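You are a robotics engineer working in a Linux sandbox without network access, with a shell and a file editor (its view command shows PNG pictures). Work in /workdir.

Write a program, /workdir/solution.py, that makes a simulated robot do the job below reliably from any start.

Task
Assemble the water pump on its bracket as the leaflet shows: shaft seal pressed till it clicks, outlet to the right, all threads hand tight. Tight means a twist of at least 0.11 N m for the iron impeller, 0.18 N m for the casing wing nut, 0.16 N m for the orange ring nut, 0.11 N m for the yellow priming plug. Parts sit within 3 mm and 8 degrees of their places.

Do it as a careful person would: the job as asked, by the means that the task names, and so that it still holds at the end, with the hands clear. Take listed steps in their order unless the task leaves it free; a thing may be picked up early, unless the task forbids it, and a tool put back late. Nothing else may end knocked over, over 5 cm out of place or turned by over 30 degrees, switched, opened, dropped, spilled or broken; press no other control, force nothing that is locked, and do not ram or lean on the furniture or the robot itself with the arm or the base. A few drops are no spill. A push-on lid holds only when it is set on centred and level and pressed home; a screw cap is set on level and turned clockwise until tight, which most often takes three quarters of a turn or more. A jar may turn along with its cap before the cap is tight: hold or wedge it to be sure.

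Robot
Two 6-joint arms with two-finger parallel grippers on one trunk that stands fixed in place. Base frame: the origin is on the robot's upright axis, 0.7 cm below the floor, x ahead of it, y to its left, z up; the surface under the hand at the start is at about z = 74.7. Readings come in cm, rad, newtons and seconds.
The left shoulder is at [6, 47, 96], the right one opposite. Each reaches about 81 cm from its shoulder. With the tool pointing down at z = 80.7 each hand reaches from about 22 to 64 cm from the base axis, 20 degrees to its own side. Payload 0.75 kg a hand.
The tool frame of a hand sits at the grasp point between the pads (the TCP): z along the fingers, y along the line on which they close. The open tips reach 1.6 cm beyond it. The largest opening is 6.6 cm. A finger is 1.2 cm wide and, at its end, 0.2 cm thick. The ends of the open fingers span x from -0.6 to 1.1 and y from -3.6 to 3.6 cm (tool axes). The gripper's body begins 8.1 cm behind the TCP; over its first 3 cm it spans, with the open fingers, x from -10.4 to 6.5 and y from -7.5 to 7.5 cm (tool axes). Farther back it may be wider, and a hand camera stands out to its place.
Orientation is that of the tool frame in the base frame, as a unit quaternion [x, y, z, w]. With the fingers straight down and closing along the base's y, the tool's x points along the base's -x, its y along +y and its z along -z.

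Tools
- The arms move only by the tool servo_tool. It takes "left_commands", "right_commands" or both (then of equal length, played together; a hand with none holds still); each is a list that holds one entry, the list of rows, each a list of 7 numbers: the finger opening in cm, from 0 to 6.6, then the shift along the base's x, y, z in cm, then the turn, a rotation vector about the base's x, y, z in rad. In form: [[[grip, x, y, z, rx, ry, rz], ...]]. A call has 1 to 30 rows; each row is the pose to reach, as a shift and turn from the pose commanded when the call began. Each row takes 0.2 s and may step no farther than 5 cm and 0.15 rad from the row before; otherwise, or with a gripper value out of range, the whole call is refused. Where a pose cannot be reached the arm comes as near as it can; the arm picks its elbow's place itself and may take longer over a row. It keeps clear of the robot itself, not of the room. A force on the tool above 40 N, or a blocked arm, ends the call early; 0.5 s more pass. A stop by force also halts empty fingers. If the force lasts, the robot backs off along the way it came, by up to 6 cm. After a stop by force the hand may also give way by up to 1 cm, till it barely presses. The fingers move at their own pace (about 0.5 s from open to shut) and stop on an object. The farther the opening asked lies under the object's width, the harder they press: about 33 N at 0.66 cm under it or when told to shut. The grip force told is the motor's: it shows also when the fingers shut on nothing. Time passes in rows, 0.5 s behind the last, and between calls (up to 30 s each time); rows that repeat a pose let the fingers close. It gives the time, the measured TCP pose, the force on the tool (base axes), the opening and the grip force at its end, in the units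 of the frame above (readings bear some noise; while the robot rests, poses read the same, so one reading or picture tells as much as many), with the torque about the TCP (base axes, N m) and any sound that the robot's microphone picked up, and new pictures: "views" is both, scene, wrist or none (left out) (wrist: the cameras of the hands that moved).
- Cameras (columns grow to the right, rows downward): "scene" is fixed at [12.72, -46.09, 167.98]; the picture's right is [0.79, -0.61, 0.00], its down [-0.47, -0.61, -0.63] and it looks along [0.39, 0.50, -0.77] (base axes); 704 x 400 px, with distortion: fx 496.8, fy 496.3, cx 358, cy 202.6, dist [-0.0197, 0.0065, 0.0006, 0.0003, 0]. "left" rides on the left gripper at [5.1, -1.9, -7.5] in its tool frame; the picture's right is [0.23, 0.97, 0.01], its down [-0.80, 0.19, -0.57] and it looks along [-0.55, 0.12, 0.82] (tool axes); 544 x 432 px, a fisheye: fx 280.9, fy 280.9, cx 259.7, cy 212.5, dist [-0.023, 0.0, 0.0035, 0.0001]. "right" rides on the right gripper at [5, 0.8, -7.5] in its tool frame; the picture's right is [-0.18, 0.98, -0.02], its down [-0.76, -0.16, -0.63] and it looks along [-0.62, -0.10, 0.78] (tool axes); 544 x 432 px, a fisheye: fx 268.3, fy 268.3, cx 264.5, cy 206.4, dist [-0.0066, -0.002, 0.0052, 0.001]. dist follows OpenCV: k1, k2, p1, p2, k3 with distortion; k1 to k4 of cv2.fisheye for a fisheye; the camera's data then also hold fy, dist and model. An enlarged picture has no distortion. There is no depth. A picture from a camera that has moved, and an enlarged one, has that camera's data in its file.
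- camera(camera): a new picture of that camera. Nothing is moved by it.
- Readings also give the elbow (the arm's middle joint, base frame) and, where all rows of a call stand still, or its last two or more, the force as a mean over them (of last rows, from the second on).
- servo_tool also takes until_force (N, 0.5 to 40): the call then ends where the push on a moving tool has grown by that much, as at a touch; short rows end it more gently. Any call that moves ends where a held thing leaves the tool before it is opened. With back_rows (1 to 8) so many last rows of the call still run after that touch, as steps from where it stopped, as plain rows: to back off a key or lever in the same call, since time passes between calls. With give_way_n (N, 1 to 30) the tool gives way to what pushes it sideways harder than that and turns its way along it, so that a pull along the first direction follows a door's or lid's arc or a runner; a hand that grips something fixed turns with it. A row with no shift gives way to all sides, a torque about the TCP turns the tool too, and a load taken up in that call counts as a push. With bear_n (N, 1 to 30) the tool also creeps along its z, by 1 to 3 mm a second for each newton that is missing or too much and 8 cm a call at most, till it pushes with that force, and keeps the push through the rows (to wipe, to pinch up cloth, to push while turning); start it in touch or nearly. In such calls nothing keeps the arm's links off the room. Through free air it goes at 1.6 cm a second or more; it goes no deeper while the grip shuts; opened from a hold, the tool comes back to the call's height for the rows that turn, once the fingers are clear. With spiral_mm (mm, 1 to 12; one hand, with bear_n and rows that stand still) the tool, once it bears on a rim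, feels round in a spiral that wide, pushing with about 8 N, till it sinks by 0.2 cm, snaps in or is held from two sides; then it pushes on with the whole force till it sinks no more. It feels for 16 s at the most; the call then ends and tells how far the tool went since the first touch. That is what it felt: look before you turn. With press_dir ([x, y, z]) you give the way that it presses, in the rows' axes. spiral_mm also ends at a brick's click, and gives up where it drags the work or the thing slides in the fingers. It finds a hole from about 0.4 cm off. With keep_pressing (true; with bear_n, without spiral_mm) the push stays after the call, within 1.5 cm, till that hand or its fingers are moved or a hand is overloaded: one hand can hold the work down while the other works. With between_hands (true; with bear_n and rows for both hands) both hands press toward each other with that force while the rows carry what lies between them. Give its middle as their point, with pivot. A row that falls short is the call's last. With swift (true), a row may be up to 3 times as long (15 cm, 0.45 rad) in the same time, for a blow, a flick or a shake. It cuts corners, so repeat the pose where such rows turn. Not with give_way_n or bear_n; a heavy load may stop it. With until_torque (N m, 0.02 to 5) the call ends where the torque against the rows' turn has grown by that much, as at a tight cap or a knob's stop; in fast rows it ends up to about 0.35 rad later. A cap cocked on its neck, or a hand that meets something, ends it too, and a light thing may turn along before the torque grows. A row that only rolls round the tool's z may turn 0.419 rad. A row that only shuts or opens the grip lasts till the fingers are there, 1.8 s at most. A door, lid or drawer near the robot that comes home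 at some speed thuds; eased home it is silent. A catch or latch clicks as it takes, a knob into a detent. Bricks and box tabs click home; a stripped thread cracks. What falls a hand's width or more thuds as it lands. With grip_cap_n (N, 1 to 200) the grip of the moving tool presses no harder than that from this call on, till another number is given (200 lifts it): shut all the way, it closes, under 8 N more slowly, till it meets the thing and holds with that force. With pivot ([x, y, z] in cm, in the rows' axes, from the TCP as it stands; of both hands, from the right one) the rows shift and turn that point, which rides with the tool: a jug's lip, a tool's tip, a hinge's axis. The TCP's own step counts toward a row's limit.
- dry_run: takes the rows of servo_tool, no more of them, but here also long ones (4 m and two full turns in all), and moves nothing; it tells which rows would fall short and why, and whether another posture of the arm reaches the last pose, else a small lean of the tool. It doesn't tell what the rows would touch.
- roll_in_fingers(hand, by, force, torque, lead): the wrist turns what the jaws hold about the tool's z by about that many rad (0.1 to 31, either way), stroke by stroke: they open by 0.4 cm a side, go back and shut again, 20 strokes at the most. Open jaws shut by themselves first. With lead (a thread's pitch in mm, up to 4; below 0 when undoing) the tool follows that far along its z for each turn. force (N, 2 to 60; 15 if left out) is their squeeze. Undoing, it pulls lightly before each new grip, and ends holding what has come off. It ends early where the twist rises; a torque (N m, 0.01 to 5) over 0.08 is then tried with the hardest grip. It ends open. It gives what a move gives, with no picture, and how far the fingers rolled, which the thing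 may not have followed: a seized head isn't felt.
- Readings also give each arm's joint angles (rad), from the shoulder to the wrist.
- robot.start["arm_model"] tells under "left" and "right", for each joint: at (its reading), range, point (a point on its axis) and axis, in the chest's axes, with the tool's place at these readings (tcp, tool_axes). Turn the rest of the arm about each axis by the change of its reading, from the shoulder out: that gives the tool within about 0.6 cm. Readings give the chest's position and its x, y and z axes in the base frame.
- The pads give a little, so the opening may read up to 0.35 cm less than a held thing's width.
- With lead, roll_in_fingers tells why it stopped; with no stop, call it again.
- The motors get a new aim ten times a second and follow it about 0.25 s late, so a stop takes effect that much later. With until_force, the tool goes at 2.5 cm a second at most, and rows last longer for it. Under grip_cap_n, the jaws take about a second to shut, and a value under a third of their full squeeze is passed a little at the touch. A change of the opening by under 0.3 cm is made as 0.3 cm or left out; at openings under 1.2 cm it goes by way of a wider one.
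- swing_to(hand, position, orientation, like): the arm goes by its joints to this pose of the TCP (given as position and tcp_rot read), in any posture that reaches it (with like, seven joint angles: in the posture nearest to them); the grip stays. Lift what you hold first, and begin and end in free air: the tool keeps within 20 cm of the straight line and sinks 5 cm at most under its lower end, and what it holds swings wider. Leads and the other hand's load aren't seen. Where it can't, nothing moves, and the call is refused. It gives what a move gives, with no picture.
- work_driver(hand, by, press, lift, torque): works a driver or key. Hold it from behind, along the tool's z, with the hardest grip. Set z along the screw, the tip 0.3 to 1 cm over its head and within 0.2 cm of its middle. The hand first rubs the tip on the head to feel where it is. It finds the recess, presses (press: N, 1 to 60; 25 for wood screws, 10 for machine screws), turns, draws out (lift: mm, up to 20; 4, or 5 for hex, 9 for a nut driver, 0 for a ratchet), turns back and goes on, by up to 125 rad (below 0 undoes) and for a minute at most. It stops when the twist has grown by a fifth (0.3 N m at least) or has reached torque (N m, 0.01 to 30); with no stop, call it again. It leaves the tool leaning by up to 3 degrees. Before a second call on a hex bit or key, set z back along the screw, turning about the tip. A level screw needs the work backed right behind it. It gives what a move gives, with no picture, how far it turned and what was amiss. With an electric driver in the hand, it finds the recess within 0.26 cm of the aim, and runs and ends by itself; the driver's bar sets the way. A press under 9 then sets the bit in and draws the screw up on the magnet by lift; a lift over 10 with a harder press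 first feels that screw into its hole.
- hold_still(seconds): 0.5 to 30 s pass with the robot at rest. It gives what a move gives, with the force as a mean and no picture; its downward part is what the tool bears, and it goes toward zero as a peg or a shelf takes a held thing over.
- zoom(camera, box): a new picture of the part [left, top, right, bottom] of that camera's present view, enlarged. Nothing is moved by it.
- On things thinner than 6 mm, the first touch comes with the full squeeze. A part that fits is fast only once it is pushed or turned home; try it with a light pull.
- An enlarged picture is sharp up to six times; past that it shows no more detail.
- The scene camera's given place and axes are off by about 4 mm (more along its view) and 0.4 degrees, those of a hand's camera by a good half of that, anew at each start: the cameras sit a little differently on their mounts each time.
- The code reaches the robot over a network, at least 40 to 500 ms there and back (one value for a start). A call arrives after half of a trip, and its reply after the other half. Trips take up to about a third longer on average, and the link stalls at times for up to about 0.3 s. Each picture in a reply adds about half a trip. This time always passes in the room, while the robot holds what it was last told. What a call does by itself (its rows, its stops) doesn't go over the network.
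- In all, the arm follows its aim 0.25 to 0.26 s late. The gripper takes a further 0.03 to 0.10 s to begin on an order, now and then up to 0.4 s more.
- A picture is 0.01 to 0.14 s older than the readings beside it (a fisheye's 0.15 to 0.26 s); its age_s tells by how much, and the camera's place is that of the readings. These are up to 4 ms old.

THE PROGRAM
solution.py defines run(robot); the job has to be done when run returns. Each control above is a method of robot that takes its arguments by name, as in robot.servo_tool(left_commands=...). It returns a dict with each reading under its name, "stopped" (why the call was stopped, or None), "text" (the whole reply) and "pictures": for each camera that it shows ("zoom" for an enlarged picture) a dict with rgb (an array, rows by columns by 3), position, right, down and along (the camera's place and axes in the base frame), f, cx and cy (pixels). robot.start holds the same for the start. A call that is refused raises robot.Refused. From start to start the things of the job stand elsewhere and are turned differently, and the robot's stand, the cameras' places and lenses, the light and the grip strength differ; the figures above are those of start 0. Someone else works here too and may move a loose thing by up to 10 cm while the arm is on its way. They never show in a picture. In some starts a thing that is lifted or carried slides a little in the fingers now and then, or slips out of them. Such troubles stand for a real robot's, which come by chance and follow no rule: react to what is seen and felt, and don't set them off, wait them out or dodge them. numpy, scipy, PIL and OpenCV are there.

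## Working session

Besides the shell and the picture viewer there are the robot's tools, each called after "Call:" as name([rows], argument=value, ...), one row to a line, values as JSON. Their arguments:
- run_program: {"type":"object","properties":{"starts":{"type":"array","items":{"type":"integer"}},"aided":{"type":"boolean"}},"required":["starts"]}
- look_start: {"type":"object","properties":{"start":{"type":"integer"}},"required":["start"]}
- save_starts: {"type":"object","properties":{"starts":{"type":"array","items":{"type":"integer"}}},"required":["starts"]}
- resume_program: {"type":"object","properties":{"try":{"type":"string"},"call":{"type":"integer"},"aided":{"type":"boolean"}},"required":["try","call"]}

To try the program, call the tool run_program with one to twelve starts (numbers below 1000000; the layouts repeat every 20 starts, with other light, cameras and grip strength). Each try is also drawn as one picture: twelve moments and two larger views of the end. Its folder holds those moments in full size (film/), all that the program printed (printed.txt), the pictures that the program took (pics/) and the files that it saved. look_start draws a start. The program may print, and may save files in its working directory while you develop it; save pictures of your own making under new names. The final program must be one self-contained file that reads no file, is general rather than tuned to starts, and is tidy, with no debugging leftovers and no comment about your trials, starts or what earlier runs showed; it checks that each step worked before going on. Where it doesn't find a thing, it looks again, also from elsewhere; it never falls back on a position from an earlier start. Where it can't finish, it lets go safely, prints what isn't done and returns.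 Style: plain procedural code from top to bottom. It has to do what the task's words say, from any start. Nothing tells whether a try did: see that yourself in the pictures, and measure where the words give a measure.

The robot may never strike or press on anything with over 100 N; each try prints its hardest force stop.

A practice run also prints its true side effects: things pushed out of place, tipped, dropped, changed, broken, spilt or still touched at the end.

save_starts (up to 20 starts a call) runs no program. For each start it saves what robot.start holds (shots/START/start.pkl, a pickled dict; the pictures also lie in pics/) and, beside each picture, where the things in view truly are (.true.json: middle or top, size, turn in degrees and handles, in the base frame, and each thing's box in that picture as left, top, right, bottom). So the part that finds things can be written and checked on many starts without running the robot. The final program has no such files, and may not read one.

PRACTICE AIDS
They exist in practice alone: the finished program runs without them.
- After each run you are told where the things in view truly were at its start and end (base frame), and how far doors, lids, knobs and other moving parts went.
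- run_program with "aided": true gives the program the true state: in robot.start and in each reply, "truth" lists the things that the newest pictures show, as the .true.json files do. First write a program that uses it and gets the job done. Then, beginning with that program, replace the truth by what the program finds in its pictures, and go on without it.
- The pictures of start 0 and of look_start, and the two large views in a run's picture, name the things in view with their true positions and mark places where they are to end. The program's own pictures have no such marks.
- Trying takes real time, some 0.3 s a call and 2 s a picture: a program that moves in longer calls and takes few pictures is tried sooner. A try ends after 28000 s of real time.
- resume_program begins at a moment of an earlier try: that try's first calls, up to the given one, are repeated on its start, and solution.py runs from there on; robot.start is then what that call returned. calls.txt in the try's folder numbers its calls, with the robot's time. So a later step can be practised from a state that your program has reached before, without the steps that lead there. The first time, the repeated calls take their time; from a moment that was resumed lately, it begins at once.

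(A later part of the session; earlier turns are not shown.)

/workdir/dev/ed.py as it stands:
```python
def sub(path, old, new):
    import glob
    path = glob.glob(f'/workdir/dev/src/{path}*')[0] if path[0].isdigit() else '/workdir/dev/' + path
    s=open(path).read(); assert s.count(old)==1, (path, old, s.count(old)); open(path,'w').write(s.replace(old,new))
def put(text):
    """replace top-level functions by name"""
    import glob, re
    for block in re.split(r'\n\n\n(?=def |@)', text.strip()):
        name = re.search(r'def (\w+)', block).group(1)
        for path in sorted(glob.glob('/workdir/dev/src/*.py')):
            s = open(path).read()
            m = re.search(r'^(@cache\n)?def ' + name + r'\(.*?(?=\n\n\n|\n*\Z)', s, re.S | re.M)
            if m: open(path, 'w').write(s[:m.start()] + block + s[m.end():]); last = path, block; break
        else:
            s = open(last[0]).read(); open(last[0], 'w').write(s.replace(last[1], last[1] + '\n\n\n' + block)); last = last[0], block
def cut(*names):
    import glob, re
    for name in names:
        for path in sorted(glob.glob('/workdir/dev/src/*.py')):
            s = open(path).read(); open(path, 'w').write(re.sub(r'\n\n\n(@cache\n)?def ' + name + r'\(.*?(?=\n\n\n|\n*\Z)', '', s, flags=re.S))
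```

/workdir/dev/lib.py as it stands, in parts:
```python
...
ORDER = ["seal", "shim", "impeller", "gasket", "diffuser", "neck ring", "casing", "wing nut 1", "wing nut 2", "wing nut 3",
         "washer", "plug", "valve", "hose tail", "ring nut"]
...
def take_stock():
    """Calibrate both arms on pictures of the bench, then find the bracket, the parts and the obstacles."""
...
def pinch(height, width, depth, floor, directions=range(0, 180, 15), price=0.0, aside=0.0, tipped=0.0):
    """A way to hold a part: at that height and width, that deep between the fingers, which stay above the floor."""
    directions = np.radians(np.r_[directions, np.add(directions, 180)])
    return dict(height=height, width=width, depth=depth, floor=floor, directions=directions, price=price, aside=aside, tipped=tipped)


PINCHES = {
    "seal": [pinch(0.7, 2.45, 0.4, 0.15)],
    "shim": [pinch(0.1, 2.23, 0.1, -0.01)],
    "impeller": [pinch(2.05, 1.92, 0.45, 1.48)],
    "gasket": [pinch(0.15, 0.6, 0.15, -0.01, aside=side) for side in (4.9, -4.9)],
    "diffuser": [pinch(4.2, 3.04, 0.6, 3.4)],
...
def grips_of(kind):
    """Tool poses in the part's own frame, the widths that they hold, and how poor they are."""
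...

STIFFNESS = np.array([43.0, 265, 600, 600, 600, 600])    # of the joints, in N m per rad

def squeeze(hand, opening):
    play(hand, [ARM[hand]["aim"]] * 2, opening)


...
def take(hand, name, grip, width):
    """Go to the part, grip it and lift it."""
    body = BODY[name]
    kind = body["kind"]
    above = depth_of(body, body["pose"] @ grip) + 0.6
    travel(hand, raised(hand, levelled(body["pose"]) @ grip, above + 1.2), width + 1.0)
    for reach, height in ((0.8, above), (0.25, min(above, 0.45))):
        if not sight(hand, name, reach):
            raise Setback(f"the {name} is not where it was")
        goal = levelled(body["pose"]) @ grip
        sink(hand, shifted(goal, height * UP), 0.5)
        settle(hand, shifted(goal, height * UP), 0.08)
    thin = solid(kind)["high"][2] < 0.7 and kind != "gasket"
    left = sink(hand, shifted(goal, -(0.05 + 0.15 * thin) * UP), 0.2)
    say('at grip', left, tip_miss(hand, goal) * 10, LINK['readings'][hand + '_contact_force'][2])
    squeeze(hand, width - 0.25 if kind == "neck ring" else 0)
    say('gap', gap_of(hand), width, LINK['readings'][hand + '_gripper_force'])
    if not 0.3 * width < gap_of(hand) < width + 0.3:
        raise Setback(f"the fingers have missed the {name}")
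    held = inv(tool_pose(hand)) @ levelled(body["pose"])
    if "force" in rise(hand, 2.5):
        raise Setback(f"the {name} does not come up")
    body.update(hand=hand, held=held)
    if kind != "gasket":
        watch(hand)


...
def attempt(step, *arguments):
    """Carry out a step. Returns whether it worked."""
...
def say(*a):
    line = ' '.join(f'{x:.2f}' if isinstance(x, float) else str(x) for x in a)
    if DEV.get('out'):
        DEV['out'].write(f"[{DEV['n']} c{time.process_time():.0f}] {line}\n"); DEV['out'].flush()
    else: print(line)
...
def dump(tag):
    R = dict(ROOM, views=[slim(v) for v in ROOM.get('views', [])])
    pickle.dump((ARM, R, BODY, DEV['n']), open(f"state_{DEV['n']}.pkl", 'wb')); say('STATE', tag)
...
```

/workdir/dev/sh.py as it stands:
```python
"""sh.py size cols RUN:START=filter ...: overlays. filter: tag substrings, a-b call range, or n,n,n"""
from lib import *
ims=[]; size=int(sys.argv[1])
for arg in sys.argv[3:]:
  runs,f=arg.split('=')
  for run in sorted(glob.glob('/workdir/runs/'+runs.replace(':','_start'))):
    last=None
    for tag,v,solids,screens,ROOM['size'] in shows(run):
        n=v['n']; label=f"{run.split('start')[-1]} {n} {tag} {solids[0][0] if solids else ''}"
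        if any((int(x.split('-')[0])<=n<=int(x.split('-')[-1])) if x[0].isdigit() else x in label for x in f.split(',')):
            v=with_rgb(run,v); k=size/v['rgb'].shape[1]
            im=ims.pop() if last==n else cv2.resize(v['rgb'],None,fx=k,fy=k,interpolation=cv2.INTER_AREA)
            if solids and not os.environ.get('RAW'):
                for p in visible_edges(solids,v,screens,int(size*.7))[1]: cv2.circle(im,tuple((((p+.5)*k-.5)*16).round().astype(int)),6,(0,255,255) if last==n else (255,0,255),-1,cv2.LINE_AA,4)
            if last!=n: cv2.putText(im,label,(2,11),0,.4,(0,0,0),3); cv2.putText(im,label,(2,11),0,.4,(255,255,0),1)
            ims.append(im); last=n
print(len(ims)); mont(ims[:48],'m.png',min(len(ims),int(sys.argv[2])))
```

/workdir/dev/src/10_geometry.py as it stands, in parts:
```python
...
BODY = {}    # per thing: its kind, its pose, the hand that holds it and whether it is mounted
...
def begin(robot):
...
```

View /workdir/dev/m.png

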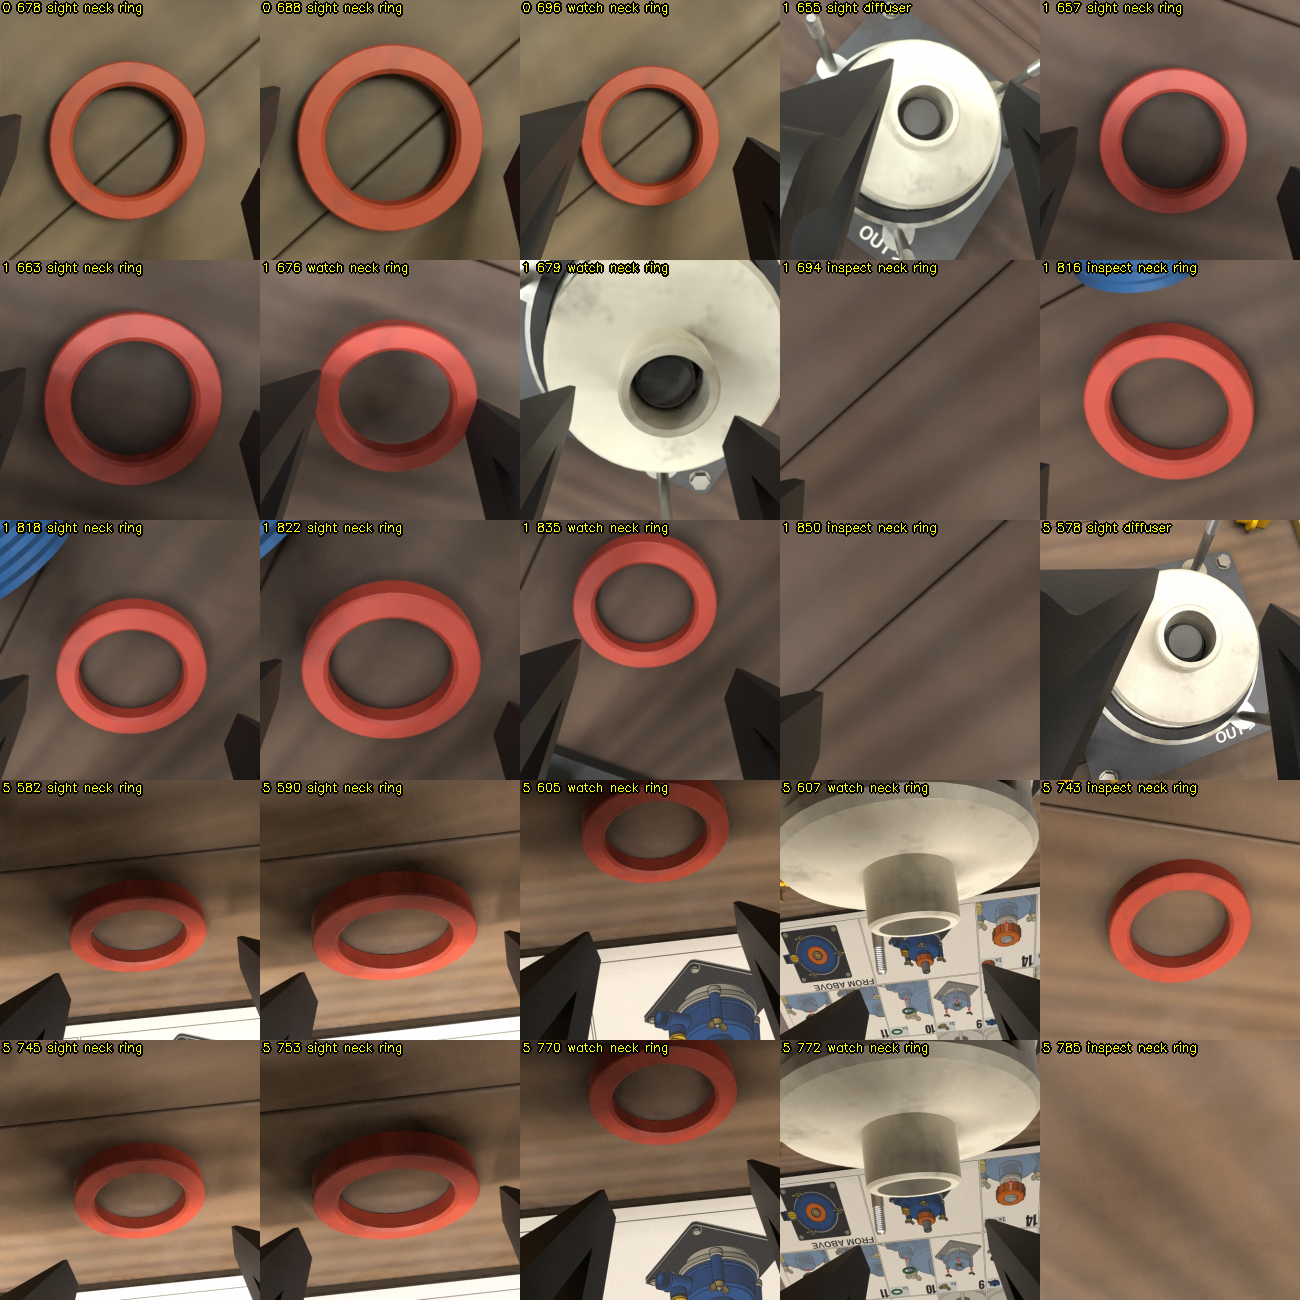

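```bash
cd /workdir/dev; grep -l -i "neck" /workdir/runs/*/out.txt /workdir/runs/*/printed.txt | head -30; ./lg '020:1' '.' 900-1250 130 | grep -n -i -A22 'STATE neck ring mount' | tail -34; ./lg '020:5' '.' 820-1200 130 | grep -A22 'STATE neck ring mount' | tail -30
```

```text
/workdir/runs/015_start0/out.txt
/workdir/runs/018_start0/out.txt
/workdir/runs/018_start1/out.txt
/workdir/runs/018_start2/out.txt
/workdir/runs/018_start4/out.txt
/workdir/runs/020_start0/out.txt
/workdir/runs/020_start1/out.txt
/workdir/runs/020_start2/out.txt
/workdir/runs/020_start4/out.txt
/workdir/runs/020_start5/out.txt
/workdir/runs/020_start7/out.txt
/workdir/runs/002_start0/printed.txt
/workdir/runs/015_start0/printed.txt
/workdir/runs/018_start0/printed.txt
/workdir/runs/018_start1/printed.txt
/workdir/runs/018_start2/printed.txt
/workdir/runs/018_start4/printed.txt
/workdir/runs/020_start0/printed.txt
/workdir/runs/020_start2/printed.txt
/workdir/runs/020_start4/printed.txt
/workdir/runs/020_start7/printed.txt
3:972 STATE neck ring mount
4-972 plan neck ring .00 ('left', True, ([11., 11.]), (4.4)) .73 
5-974 sight neck ring [-.04 .24 0 -.03 -.18 -.78] -.00
6-979 sight neck ring [-.3 -.15 0 -.16 -.01 .42] -.04
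7-988 at grip .19 [-1.36 -.38 .05] 11.20
8-989 gap 4.25 4.45 .60
9-991 watch [-2.4 -7.1 .5 0 4.4 3.9] -.05 -.03
10-993 watch [.2 -1.1 0 .2 .3 2.1] -.06 sway [.4 .6 .2] off [-.5 -.4 .1 .8 1.2 29.6]
11-996 watch [-.1 .1 0 -.4 -.2 -1.8] -.05 sway [.5 .4 1.1] off [-.1 -.1 0 .1 -.8 22.3]
12-1004 aligned [-.4 .7 -2.8]
13-1017 down [-.3 .4 1.7] [-8.2, 6.4, 3.0]
14-1018 watch [-2.8 -2.4 .3 -.5 .1 -.9] -.18 sway [.3 .5 1.1] off [1.1 -3.5 -.1 1. -.5 -.8]
15-1021 SEATED neck ring [.1 -1. 0 -.2 -.8 -.5] ([50.3, 8.1, 80.6], None, None)
16-1021 STATE wing nut 1 carry
17-1024 sight wing nut 1 [.41 -.27 -.02 .1 -.03 -1.34] .18
18-1032 sight wing nut 1 [-.14 .27 .37 -.12 .18 1.14] .20
19-1044 at grip -.52 [1.48 1.5 5.72] 5.70
20-1045 gap 2.76 2.83 26.30
21-1047 watch [.3 0 .4 .3 -.3 .4] .19 .09
22-1057 inspect wing nut 1 [29.04 -5.95 .17] tilt .51 .17
23-1057 STATE casing mount
24-1057 plan casing .00 ('left', True, ([17., 17.]), (4.0)) .39 
25-1060 sight casing [-.03 .01 .01 .14 -1.08 -.32] .11
907 STATE neck ring mount
907 plan neck ring .00 ('right', True, ([34., 34.]), (4.3)) 3.66 
909 sight neck ring [.24 -.09 0 .38 -.04 -1.08] .00
918 sight neck ring [-.08 .22 0 -.92 -.24 .62] -.05
924 at grip .29 [-1.17 -.69 -.95] 7.80
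925 gap 4.06 4.31 .10
927 watch [.2 -1.6 -.2 2.1 2.4 2.1] -.06 -.06
929 watch [-.1 -2.1 0 -.3 -.1 1.2] -.04 sway [.4 -.2 .5] off [.3 -1.9 -.4 -.2 -1.1 29.4]
932 watch [.1 -1.1 -.1 -.3 0 -.3] -.04 sway [.1 -.3 .6] off [-.3 -1.1 0 .9 -.1 20.5]
940 aligned [1.5 -.1 -1. ]
953 down [.1 -.3 1.7] [-6.4, -7.5, 6.6]
954 watch [0 1.2 0 -.4 .2 -1.8] -.20 sway [.6 -.3 .1] off [0 1.1 .1 -1.1 .4 .7]
957 SEATED neck ring [-.1 -.1 0 .1 .3 -.3] ([48.8, -8.3, 79.8], None, None)
957 STATE casing mount
957 plan casing .00 ('right', True, ([29., 29.]), (3.8)) 1.46 
959 sight casing [-.08 .05 .22 -.1 -.33 .25] .14
967 sight casing [-.11 -.08 -.22 .1 -.36 -.9 ] .13
983 at grip .02 [-.89 .52 .32] 2.40
984 gap 3.82 3.85 32.90
986 watch [.3 0 .2 -.2 -.5 .5] .10 -.02
988 watch [-.1 -.2 0 -.1 0 -.1] .11 sway [.3 .2 0 ] off [-.2 .1 .2 -2.7 -.1 73.2]
992 watch [0 0 .1 0 0 0 ] .11 sway [-.1 .1 -.2] off [-.2 .3 -.4 0 -1.8 55.5]
997 aligned [-.4 -.1 -2.2]
```

```bash
cd /workdir/dev; grep -h -i -A6 "plan neck" /workdir/runs/015_start0/out.txt /workdir/runs/018_start*/out.txt | cut -c1-150 | head -40; grep -n -i "neck\|red" e[1-9].py | cut -c1-220 | head; cat e9.py | head -40; nproc; free -g
```

```text
[298 c60] plan neck ring ('left', True, array([22.99, 22.92])) 10.92 checks 360
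[300 c60] sight neck ring [-0.46 -0.21 -0.   -0.9   0.8  -0.67] -0.05
[301 c60] !! left hand out of reach, approached as far as the arm can: row 1 (row 1: the arm would meet the robot's body; short by 0.4 cm and 0
[302 c60] !! left hand out of reach, approached as far as the arm can: row 1 (row 1: the arm would meet the robot's body; short by 1.0 cm and 0
[303 c60] !! left hand out of reach, approached as far as the arm can: row 1 (row 1: the arm would meet the robot's body; short by 1.1 cm and 0
[304 c60] !! left hand out of reach, approached as far as the arm can: row 1 (row 1: the arm would meet the robot's body; short by 1.1 cm and 0
[305 c60] !! left hand out of reach, approached as far as the arm can: row 1 (row 1: the arm would meet the robot's body; short by 1.0 cm and 0
--
[448 c73] plan neck ring ('left', True, array([23.01, 22.92])) 10.96 checks 360
[450 c73] sight neck ring [-0.39 -0.14 -0.   -1.16  0.61 -0.15] -0.07
[451 c73] !! left hand out of reach, approached as far as the arm can: row 1 (row 1: the arm would meet the robot's body; short by 0.6 cm and 0
[452 c73] !! left hand out of reach, approached as far as the arm can: row 1 (row 1: the arm would meet the robot's body; short by 1.0 cm and 0
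[453 c73] !! left hand out of reach, approached as far as the arm can: row 1 (row 1: the arm would meet the robot's body; short by 0.8 cm and 0
[454 c73] !! left hand out of reach, approached as far as the arm can: row 1 (row 1: the arm would meet the robot's body; short by 0.9 cm and 0
[455 c73] !! left hand out of reach, approached as far as the arm can: row 1 (row 1: the arm would meet the robot's body; short by 0.9 cm and 0
--
[658 c78] plan neck ring ('left', True, array([0.12, 0.  ])) 9.82 checks 468
[660 c78] sight neck ring [ 0.33 -0.33  0.   -0.49  0.94 -0.89] -0.07
[666 c78] sight neck ring [-0.15 -0.12 -0.    0.24 -0.07  0.68] -0.10
[672 c78] at grip 0.10 [-1.03  0.43  0.51]
[673 c78] gap 4.18 4.45 0.80
[675 c78] watch [ 0.06 -4.85 -0.01 -0.5   0.13  2.33] 0.57
[677 c78] watch [-0.6  0.4 -0.   0.1 -0.2  3.8] 0.53 sway [ 0.3 -1.1  0.8] 0.56 off [-0.3 -0.1  0.2 -0.4  3.4 27.6]
--
[709 c80] plan neck ring ('left', True, array([1.24, 0.  ])) 19.39 checks 617
[711 c80] sight neck ring [ 3.93 -0.14 -0.02 -1.89  0.29 -2.22] 0.01
[720 c80] sight neck ring [-0.59 -0.29 -0.01  0.77 -0.37  1.44] -0.06
[730 c80] at grip 0.29 [ 0.42 -0.46 -1.41]
[731 c80] gap 4.20 4.45 0.10
[733 c80] watch [-2.1  -0.9   0.   -0.31  0.92  3.42] 0.62
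[736 c81] watch [-12.61   2.9   -0.11   3.8    0.01   7.44] 0.21
--
[255 c70] plan neck ring ('left', True, array([45.61, 45.84])) 12.24 checks 65
[258 c70] sight neck ring [ 0.23  0.05  0.    0.26  0.62 -1.67] -0.04
[263 c70] sight neck ring [-0.5  -0.07 -0.   -0.31 -0.4   1.98] -0.07
[268 c70] at grip 0.15 [-0.7   0.05 -0.  ]
[269 c70] gap 4.26 4.43 0.60
[271 c70] watch [-0.42 13.67  0.42  0.81 -2.28 -6.36] 0.29
[273 c70] watch [-1.4  7.5  2.3  1.9  3.3 11.2] 0.44 sway [0.5 0.1 0.4] 0.66 off [ 8.5  1.3 -0.7  0.4 -6.9 18. ]
--
e2.py:35:        items = [('casing', [57.8, 23.0, 78], 22, 8.5), ('diffuser', [32.5, 10.5, 77.1], 20, 5), ('red', [24.3, 22.1, 75], 18, 2.6), ('impeller', [42.5, 22.3, 76], 18, 4)] if hand == 'left' else [
e2.py:39:            for d, lean in {'casing': [(0, 0), (0, .6), (.9, .6)], 'diffuser': [(-.6, .6)], 'red': [(-.9, .5)], 'impeller': [(0, .6)], 'plug': [(0, .35), (-.6, .6)], 'nut': [(0, -.2), (0, .6), (.9, .6)], 'valve'
def pic(tag, hand, point, r):
    show(tag, close_up(hand, point, r), [])
def experiment(robot):
    begin(robot)
    ORDER[:] = ['casing', 'diffuser', 'gasket']
    take_stock(); dump('stock')
    name = 'gasket'; body = BODY[name]
    hand, grip, seat, final = plan_carry(name, seats_of(name))
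    global watch
    _watch = watch
    watch = lambda *a: None
    take(hand, name, grip)
    other = OTHER[hand]
    def both(tag):
        c = (tool_pose(hand) @ body['held'])[:3, 3]
        say(tag, c - seat[:3, 3], LINK['readings'][hand + '_contact_force'], gap_of(hand))
        pic(tag, hand, c, 7)
        if tag != 'lifted': pic(tag, other, c, 7.5)
        say(near_truth(dict(body, pose=tool_pose(hand))))
    both('lifted')
    rise(hand, 6); both('lifted')
    tool = seat @ inv(body['held'])
    travel(hand, raised(hand, tool, 9))
    p = seat[:3, 3] + 3 * UP; a = heading(other, p)
    swing(other, leaning(p, a, 0.75) @ frame(shift=-ARM[other]['mount'][:3, 3] - 30 * unit(np.array([-0.15, 0, 1]))))
    command('hold_still', seconds=1); both('h9')
    for h in (5, 3, 1.5, 0.7, 0.0):
        sink(hand, shifted(tool, h * UP), 0.6); settle(hand, shifted(tool, h * UP), 0.08, 4 * (h > 0)); both(f'h{h}')
    for g in (1.3, 2.2):
        squeeze(hand, g); both(f'open{g}')
    rise(hand, 4); body['held'] = inv(tool_pose(hand)) @ seat; both('up')
2
               total        used        free      shared  buff/cache   available
Mem:               3           0           3           0           0           3
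Swap:              0           0           0
```

```bash
cd /workdir/dev; python3 - <<'E'
from ed import *
sub('45', 'squeeze(hand, width - 0.25 if kind == "neck ring" else 0)', 'squeeze(hand, max(width - SOFT.get(kind, width), 0))')
sub('45', 'STIFFNESS = np', 'SOFT = {"neck ring": 0.7}    # parts that squash, and by how much they are squeezed\nSTIFFNESS = np')
E
cat > e11.py <<'E'
def step(f, name):
    if name not in BODY: attempt(find_again, name)
    dump(f'{name} {f.__name__}')
    if not attempt(f, name):
        attempt(free_hands)
        if name in BODY: attempt(look_again, name)
        return False
    return True
def experiment(robot):
    begin(robot)
    ORDER[:] = ['seal', 'diffuser', 'neck ring', 'casing']
    take_stock()
    for name in ('seal', 'diffuser'):
        for _ in range(3):
            if not BODY.get(name, {}).get('mounted'): step(mount, name)
    for s in (0.7, 9, 1.1, 'wall'):
        say('SQUEEZE', s)
        if s == 'wall':
            PINCHES['neck ring'] = [pinch(0.45, 0.64, 0.17, 0.04, aside=side) for side in (1.92, -1.92)]; grips_of.cache_clear(); s = 9
        SOFT['neck ring'] = s
        for _ in range(2):
            if step(mount, 'neck ring'): break
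        if BODY.get('neck ring', {}).get('mounted'):
            BODY['neck ring']['mounted'] = False
            if len(PINCHES['neck ring']) == 1: step(carry, 'neck ring')
E
./b e11
```

```text
(no output)
```

Call:
run_program(starts=[0,2,4,5], aided=true)

```text
start 0: the program ran to its end; ended at 1105 s after 754 calls; force stops 0; side effects: none; picture: runs/021_start0/film.png
truly, at the start (base frame, cm): brass shim middle [49.9, -13.3, 76.5], turned -85.0 degrees; cream diffuser middle [32.5, 10.5, 77.1], turned -14.0 degrees; red neck ring middle [24.3, 22.1, 75.0]; large casing gasket middle [59.7, -16.6, 76.6], turned -84.0 degrees; blue pump casing middle [57.8, 22.4, 78.0], turned -81.0 degrees; check valve middle [66.8, -36.0, 75.8], turned 68.0 degrees; grey hose tail middle [55.2, 40.3, 76.9], turned -66.0 degrees; green plug washer middle [46.4, -20.4, 75.8], turned -61.0 degrees; shaft seal middle [61.8, -25.5, 76.2], turned 6.0 degrees; iron impeller middle [42.5, 22.3, 76.0], turned -14.0 degrees; casing wing nut middle [36.0, -6.1, 75.4], turned 39.0 degrees; casing wing nut middle [38.0, -1.1, 75.4], turned 82.0 degrees; casing wing nut middle [37.4, -15.2, 75.4], turned 139.0 degrees; orange ring nut middle [39.5, 36.5, 75.7], turned 112.0 degrees; yellow priming plug middle [73.9, -21.5, 75.8], turned -130.0 degrees; yellow tee spanner middle [54.2, -37.1, 79.9], turned 8.0 degrees
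truly, at the end (base frame, cm): brass shim middle [49.9, -13.3, 76.5], turned -85.0 degrees; cream diffuser middle [48.6, 1.9, 80.4], turned -96.0 degrees; red neck ring middle [28.4, 1.3, 75.0]; large casing gasket middle [59.7, -16.6, 76.6], turned -84.0 degrees; blue pump casing middle [57.8, 22.4, 78.0], turned -81.0 degrees; check valve middle [66.8, -36.0, 75.8], turned 68.0 degrees; grey hose tail middle [55.2, 40.3, 76.9], turned -66.0 degrees; green plug washer middle [46.4, -20.4, 75.8], turned -61.0 degrees; shaft seal middle [48.5, 2.0, 78.5], turned 61.0 degrees; iron impeller middle [42.5, 22.3, 76.0], turned -14.0 degrees; casing wing nut middle [36.0, -6.1, 75.4], turned 39.0 degrees; casing wing nut middle [38.0, -1.1, 75.4], turned 82.0 degrees; casing wing nut middle [37.4, -15.2, 75.4], turned 139.0 degrees; orange ring nut middle [39.5, 36.5, 75.7], turned 112.0 degrees; yellow priming plug middle [73.9, -21.5, 75.8], turned -130.0 degrees; dowel sleeve middle [41.2, -54.9, 75.5], turned -58.0 degrees
real 1585 cpu 77 pics 176 mem 389

start 2: the program ran to its end; ended at 1095 s after 743 calls; force stops 0; side effects: none; picture: runs/021_start2/film.png
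truly, at the start (base frame, cm): brass shim middle [49.1, -24.9, 75.4], turned -90.0 degrees; cream diffuser middle [37.1, -5.7, 76.0], turned -147.0 degrees; red neck ring middle [45.8, 14.6, 73.8]; large casing gasket middle [58.7, -28.6, 75.5], turned -96.0 degrees; blue pump casing middle [62.1, 6.1, 76.9], turned -91.0 degrees; check valve middle [34.2, -24.5, 74.6], turned 8.0 degrees; grey hose tail middle [50.2, 4.7, 75.7], turned 58.0 degrees; green plug washer middle [43.5, -27.5, 74.6], turned -59.0 degrees; shaft seal middle [72.3, -39.0, 74.1], turned 171.0 degrees; iron impeller middle [67.4, 19.2, 74.8], turned -81.0 degrees; casing wing nut middle [37.1, 5.8, 74.3], turned -21.0 degrees; casing wing nut middle [29.5, -40.9, 74.3], turned -7.0 degrees; casing wing nut middle [43.7, -15.8, 74.4], turned 75.0 degrees; orange ring nut middle [45.6, 36.9, 74.6], turned 33.0 degrees; yellow priming plug middle [63.8, -18.3, 74.6], turned 150.0 degrees; yellow tee spanner middle [47.4, -47.7, 78.7], turned -6.0 degrees
truly, at the end (base frame, cm): brass shim middle [49.1, -24.9, 75.4], turned -90.0 degrees; cream diffuser middle [51.2, -8.4, 79.3], turned -139.0 degrees; red neck ring middle [30.7, -2.7, 73.8]; large casing gasket middle [58.7, -28.6, 75.5], turned -96.0 degrees; blue pump casing middle [62.1, 6.1, 76.9], turned -91.0 degrees; check valve middle [34.2, -24.5, 74.6], turned 8.0 degrees; grey hose tail middle [50.2, 4.7, 75.7], turned 58.0 degrees; green plug washer middle [43.5, -27.5, 74.6], turned -59.0 degrees; shaft seal middle [51.2, -8.4, 77.4], turned -109.0 degrees; iron impeller middle [67.4, 19.2, 74.8], turned -81.0 degrees; casing wing nut middle [37.1, 5.8, 74.3], turned -21.0 degrees; casing wing nut middle [29.5, -40.9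, 74.3], turned -7.0 degrees; casing wing nut middle [43.7, -15.8, 74.4], turned 75.0 degrees; orange ring nut middle [45.6, 36.9, 74.6], turned 33.0 degrees; yellow priming plug middle [63.8, -18.3, 74.6], turned 150.0 degrees; rubber grommet middle [48.2, 52.9, 75.2], turned -103.0 degrees
real 1527 cpu 79 pics 180 mem 418

start 4: the program ran to its end; ended at 995 s after 645 calls; force stops 0; side effects: none; picture: runs/021_start4/film.png
truly, at the start (base frame, cm): brass shim middle [45.4, -22.2, 74.6], turned -91.0 degrees; cream diffuser middle [38.5, 9.4, 76.1], turned 92.0 degrees; red neck ring middle [29.5, 33.2, 73.8]; large casing gasket middle [59.0, -24.9, 75.5], turned -88.0 degrees; blue pump casing middle [60.7, 12.1, 77.0], turned -91.0 degrees; check valve middle [64.0, -12.0, 74.6], turned 92.0 degrees; grey hose tail middle [29.8, 15.8, 75.8], turned -16.0 degrees; green plug washer middle [44.7, -29.7, 74.6], turned -103.0 degrees; shaft seal middle [62.6, -41.1, 74.1], turned -105.0 degrees; iron impeller middle [70.9, 34.8, 74.8], turned 4.0 degrees; casing wing nut middle [38.9, -5.3, 74.3], turned -138.0 degrees; casing wing nut middle [29.1, -39.2, 74.3], turned -23.0 degrees; orange ring nut middle [46.2, 28.6, 74.6], turned 178.0 degrees; yellow priming plug middle [43.9, -9.0, 75.2], turned -19.0 degrees; yellow tee spanner middle [50.8, -44.7, 79.0], turned 0.0 degrees
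truly, at the end (base frame, cm): brass shim middle [45.4, -22.2, 74.6], turned -91.0 degrees; cream diffuser middle [51.0, -5.2, 79.4], turned 92.0 degrees; red neck ring middle [31.9, 2.7, 73.8]; large casing gasket middle [59.0, -24.9, 75.5], turned -88.0 degrees; blue pump casing middle [60.7, 12.1, 77.0], turned -91.0 degrees; check valve middle [64.0, -12.0, 74.6], turned 92.0 degrees; grey hose tail middle [29.8, 15.8, 75.8], turned -16.0 degrees; green plug washer middle [44.7, -29.7, 74.6], turned -103.0 degrees; shaft seal middle [51.0, -5.2, 77.5], turned -46.0 degrees; iron impeller middle [70.9, 34.8, 74.8], turned 4.0 degrees; casing wing nut middle [38.9, -5.3, 74.3], turned -138.0 degrees; casing wing nut middle [29.1, -39.2, 74.3], turned -23.0 degrees; orange ring nut middle [46.2, 28.6, 74.6], turned 178.0 degrees; yellow priming plug middle [43.9, -9.0, 75.2], turned -19.0 degrees; rubber grommet middle [42.0, 52.3, 75.3], turned -74.0 degrees; rubber grommet middle [41.3, 58.7, 75.3], turned -113.0 degrees
real 1404 cpu 66 pics 137 mem 390

start 5: the program ran to its end; ended at 949 s after 659 calls; force stops 0; side effects: none; picture: runs/021_start5/film.png
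truly, at the start (base frame, cm): brass shim middle [51.7, -24.3, 74.2], turned -88.0 degrees; cream diffuser middle [33.6, 28.3, 75.6], turned 178.0 degrees; red neck ring middle [63.8, -12.7, 73.5]; large casing gasket middle [60.0, -26.7, 75.1], turned -84.0 degrees; blue pump casing middle [45.9, 5.1, 76.5], turned -42.0 degrees; check valve middle [37.2, -11.4, 74.3], turned -145.0 degrees; grey hose tail middle [43.9, 20.4, 75.3], turned 86.0 degrees; green plug washer middle [48.5, -33.9, 74.2], turned -98.0 degrees; shaft seal middle [68.7, -41.8, 73.8], turned -81.0 degrees; iron impeller middle [60.8, 27.9, 74.5], turned -176.0 degrees; casing wing nut middle [29.8, -13.1, 73.9], turned -50.0 degrees; casing wing nut middle [68.9, -29.7, 73.9], turned 66.0 degrees; casing wing nut middle [46.2, -26.0, 74.9], turned 15.0 degrees; orange ring nut middle [36.9, -3.5, 74.2], turned 85.0 degrees; yellow priming plug middle [58.8, -17.0, 74.3], turned 77.0 degrees; dowel sleeve middle [43.6, -68.3, 74.0], turned -60.0 degrees
truly, at the end (base frame, cm): brass shim middle [51.7, -24.3, 74.2], turned -88.0 degrees; cream diffuser middle [48.9, -8.3, 78.8], turned 65.0 degrees; red neck ring middle [24.9, 3.0, 73.5]; large casing gasket middle [60.0, -26.7, 75.1], turned -84.0 degrees; blue pump casing middle [45.9, 5.1, 76.5], turned -42.0 degrees; check valve middle [37.2, -11.4, 74.3], turned -145.0 degrees; grey hose tail middle [43.9, 20.4, 75.3], turned 86.0 degrees; green plug washer middle [48.5, -33.9, 74.2], turned -98.0 degrees; iron impeller middle [60.8, 27.9, 74.5], turned -176.0 degrees; casing wing nut middle [29.8, -13.1, 73.9], turned -50.0 degrees; casing wing nut middle [68.9, -29.7, 73.9], turned 66.0 degrees; casing wing nut middle [46.2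, -26.0, 74.9], turned 15.0 degrees; orange ring nut middle [36.9, -3.5, 74.2], turned 85.0 degrees; yellow priming plug middle [58.8, -17.0, 74.3], turned 77.0 degrees; rubber intake sleeve middle [40.8, -52.3, 74.5], turned -116.0 degrees; yellow tee spanner middle [52.9, -47.6, 78.4], turned 6.0 degrees
real 1469 cpu 68 pics 140 mem 404
```

```bash
cd /workdir/dev; ./lg '021:*' 'SQUEEZE|STATE|SETBACK|SEATED|^gap|press|!!' '' 120
```

```text
== 021_start0
159 STATE seal mount
171 gap 2.31 2.39 32.60
197 press 20 [48.56, 1.69, 79.44] [5.1, 4.6, 5.1]
200 press 20 [48.57, 1.7, 79.46] [-8.3, -10.8, 3.5]
203 press 23 [48.56, 1.68, 79.44] [-2.4, -2.4, 4.0]
206 !! heard: snap
206 press 23 snap [48.53, 1.66, 79.45] [-.6, -1.5, 1.1]
209 SEATED seal [-.5 1. 0 .2 .3 -.6] ([48.5, 2.0, 78.5], 61.0, 0)
209 STATE diffuser mount
225 gap 2.91 2.97 33.20
253 SEATED diffuser [0 -.1 0 0 -.2 1.1] ([48.6, 1.9, 80.4], -96.0, 0)
253 SQUEEZE .70
253 STATE neck ring mount
266 !! (left hand): the held thing left the tool
266 gap 3.54 4.38 .50
268 SETBACK the neck ring is not seen in the fingers
283 STATE neck ring mount
302 gap 3.60 4.38 2.30
304 SETBACK the neck ring has turned in the fingers
320 SQUEEZE 9
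320 STATE neck ring mount
343 gap .36 4.38 5.80
343 SETBACK the fingers have missed the neck ring
474 STATE neck ring mount
491 gap .21 4.38 23.70
491 SETBACK the fingers have missed the neck ring
500 SQUEEZE 1.10
622 STATE neck ring mount
643 gap 3.39 4.38 3.80
644 !! (left hand): the held thing left the tool
645 SETBACK the neck ring has turned in the fingers
665 STATE neck ring mount
686 gap 3.45 4.38 6.10
687 !! (left hand): the held thing left the tool
688 SETBACK the neck ring is not seen in the fingers
703 SQUEEZE wall
703 STATE neck ring mount
725 gap .06 .63 32.90
725 SETBACK the fingers have missed the neck ring
730 STATE neck ring mount
749 gap .06 .63 33.60
749 SETBACK the fingers have missed the neck ring
== 021_start2
158 STATE seal mount
175 gap 2.30 2.42 33.10
220 !! heard: snap
220 press 20 snap [50.72, -8.31, 78.22] [2.3, .7, 4.1]
223 SEATED seal [-.5 .8 0 0 -.2 -.3] ([51.2, -8.4, 77.4], -109.0, 0)
223 STATE diffuser mount
225 SETBACK the diffuser is not where it was
355 STATE diffuser mount
371 gap 2.94 3.00 32.90
396 SEATED diffuser [.6 -.5 0 -.6 .2 1.2] ([51.2, -8.4, 79.3], -139.0, 0)
396 SQUEEZE .70
396 STATE neck ring mount
412 gap 3.68 4.43 .40
414 SETBACK the neck ring is not seen in the fingers
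429 STATE neck ring mount
446 !! (right hand): the held thing left the tool
446 gap 3.81 4.43 .00
448 SETBACK the neck ring is not seen in the fingers
463 SQUEEZE 9
463 STATE neck ring mount
477 gap .16 4.43 32.90
477 SETBACK the fingers have missed the neck ring
482 STATE neck ring mount
499 gap .70 4.43 4.00
499 SETBACK the fingers have missed the neck ring
507 SQUEEZE 1.10
629 STATE neck ring mount
646 gap 3.39 4.43 3.60
647 !! (right hand): the held thing left the tool
648 SETBACK the neck ring is not seen in the fingers
663 STATE neck ring mount
679 !! (right hand): the held thing left the tool
679 gap 3.23 4.43 1.00
681 SETBACK the neck ring has turned in the fingers
695 SQUEEZE wall
695 STATE neck ring mount
711 gap .10 .63 32.70
711 SETBACK the fingers have missed the neck ring
716 STATE neck ring mount
738 gap .06 .63 32.90
738 SETBACK the fingers have missed the neck ring
== 021_start4
158 STATE seal mount
174 gap 2.42 2.51 33.20
201 !! heard: snap
201 press 20 snap [50.91, -4.64, 78.87] [8.2, 7.8, 7.1]
204 SEATED seal [-.1 1.2 0 .1 .1 -.7] ([51.0, -5.2, 77.5], -46.0, 0)
204 STATE diffuser mount
222 gap 3.01 3.11 33.40
258 SEATED diffuser [.2 -.3 0 -.2 -.2 .8] ([51.0, -5.2, 79.4], 92.0, 0)
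258 SQUEEZE .70
258 STATE neck ring mount
277 gap 4.02 4.58 4.30
278 !! (left hand): the held thing left the tool
279 SETBACK the neck ring is not seen in the fingers
293 STATE neck ring mount
313 gap 3.92 4.58 2.50
314 !! (right hand): the held thing left the tool
315 SETBACK the neck ring has turned in the fingers
335 SQUEEZE 9
335 STATE neck ring mount
352 gap .26 4.58 24.60
352 SETBACK the fingers have missed the neck ring
357 STATE neck ring mount
381 gap .32 4.58 15.70
381 SETBACK the fingers have missed the neck ring
390 SQUEEZE 1.10
512 STATE neck ring mount
534 gap 3.60 4.58 5.40
535 !! (right hand): the held thing left the tool
536 SETBACK the neck ring is not seen in the fingers
552 STATE neck ring mount
572 gap 3.51 4.58 .10
574 SETBACK the neck ring is not seen in the fingers
589 SQUEEZE wall
589 STATE neck ring mount
612 gap .01 .65 32.00
612 SETBACK the fingers have missed the neck ring
617 STATE neck ring mount
640 gap .09 .65 32.90
640 SETBACK the fingers have missed the neck ring
== 021_start5
158 STATE seal mount
178 gap 2.26 2.35 33.10
201 press 20 [48.74, -8.24, 78.3] [2.7, 2.9, 6.0]
204 press 20 [48.72, -8.22, 78.3] [3.9, 5.2, 6.2]
207 !! heard: snap
207 press 23 snap [48.71, -8.22, 78.31] [-.2, -.7, 4.9]
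210 SEATED seal [-.3 1. 0 -.3 0 -.1] ([48.8, -8.3, 76.9], -75.0, 0)
210 STATE diffuser mount
230 gap 2.85 2.92 32.80
256 SEATED diffuser [.1 -.5 0 .1 -.6 1.2] ([48.8, -8.3, 78.8], 65.0, 0)
256 SQUEEZE .70
256 STATE neck ring mount
281 gap 3.60 4.31 2.00
308 SETBACK the neck ring is not seen in the fingers
323 STATE neck ring mount
341 gap 3.41 4.31 .60
343 SETBACK the neck ring is not seen in the fingers
359 SQUEEZE 9
359 STATE neck ring mount
378 gap .33 4.31 6.50
378 SETBACK the fingers have missed the neck ring
509 STATE neck ring mount
526 gap .30 4.31 7.60
526 SETBACK the fingers have missed the neck ring
531 SQUEEZE 1.10
531 STATE neck ring mount
549 gap 3.03 4.31 1.40
551 SETBACK the neck ring is not seen in the fingers
567 STATE neck ring mount
590 gap 3.24 4.31 1.40
592 SETBACK the neck ring is not seen in the fingers
607 SQUEEZE wall
607 STATE neck ring mount
628 gap .00 .62 32.30
628 SETBACK the fingers have missed the neck ring
633 STATE neck ring mount
650 gap .00 .62 31.20
650 SETBACK the fingers have missed the neck ring
```

```bash
cd /workdir/dev; RAW=1 python3 sh.py 215 6 021:0=255-304,640-645,705-754 021:5=258-308,540-552,609-655 021:4=310-315,591-640; ./lg '021:0' 'at grip|watch|sight' 253-760 120 | head -50;  ./lg '021:5' '.' 256-310 120
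```

```text
34
== 021_start0
255 sight neck ring [.31 -.26 0 -.75 .49 -1.45] -.02
259 sight neck ring [-.48 .28 0 .37 -.64 .8 ] -.06
265 at grip .29 [-.58 1.47 -.95] 9.60
268 watch [13. -20 -3.9 -1.8 2.7 5.3] -.34 .32
285 sight neck ring [3.26 .1 -.08 -1.8 1.02 -.87] .03
295 sight neck ring [-.37 -.67 -.01 .2 -.06 1.58] -.03
301 at grip .25 [-.17 .35 -.53] 8.10
304 watch [7. -13.9 -2.2 -3.4 2.1 7.1] -.18 .39
322 sight neck ring [.69 2.76 .11 -.17 -.38 .44] .01
331 sight neck ring [-.71 .26 .02 -.07 -.22 .1 ] -.08
342 at grip .16 [-.53 -.08 .42] 10.90
476 sight neck ring [-.23 1.71 .07 .39 -1.51 -.65] -.01
480 sight neck ring [-.21 .1 .01 -.02 .23 -.62] -.03
490 at grip .20 [.46 -.78 .01] 9.20
624 sight neck ring [-.4 -3.01 .1 -.78 -1.03 -.69] -.01
630 sight neck ring [.62 .77 -.01 -.34 .11 .74] -.05
642 at grip .28 [.47 .71 -.8 ] 10.70
645 watch [12.7 -20.7 -3.9 -3.2 2.6 7.1] -.23 .42
667 sight neck ring [-.45 .44 .02 .4 -.75 -1.86] .04
672 sight neck ring [-.34 -.37 .01 -.13 -.31 .73] .00
685 at grip .18 [.14 .66 .15] 11.50
688 watch [14.7 -20.3 -4.5 -4.1 1.3 8.5] -.22 .48
705 sight neck ring [1.87 .81 -.06 -1.42 .73 .96] .01
714 sight neck ring [-.07 -.6 0 .01 -.02 .79] -.04
724 at grip .09 [.37 -.63 1.12] 10.60
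732 sight neck ring [-.42 -.24 -.01 .28 -.64 -1.78] .02
737 sight neck ring [-.71 -.21 -.01 .32 -.21 .86] -.04
748 at grip .15 [.02 .13 .46] 9.50
== 021_start5
256 SEATED diffuser [.1 -.5 0 .1 -.6 1.2] ([48.8, -8.3, 78.8], 65.0, 0)
256 SQUEEZE .70
256 STATE neck ring mount
256 plan neck ring .00 ('right', True, ([34., 34.]), (4.3)) 4.08 
259 sight neck ring [-.13 -.42 0 -.03 .01 -1.27] .00
269 sight neck ring [.03 .05 0 -.32 .41 .98] -.03
280 at grip .25 [-.22 -1.02 -.53] 7.90
281 gap 3.60 4.31 2.00
283 watch [-1.6 -6. 1.1 -4.7 2.2 8.7] -.16 .09
285 watch [-.1 -.6 .1 -.1 0 .9] -.20 sway [-.1 -.1 .3] off [.2 -.2 .1 .5 -1.9 29.9]
288 watch [0 .3 0 -.3 .4 -.3] -.19 sway [0 -.1 .7] off [-.4 .5 .1 -.1 .3 20.3]
296 aligned [-1.7 -1. -2.4]
307 down [.3 -.2 .2] [-1.0, -.4, 4.9]
308 watch [1.7 -21.8 -.1 -1.4 -1.4 .3] -.30 .33
308 SETBACK the neck ring is not seen in the fingers
```

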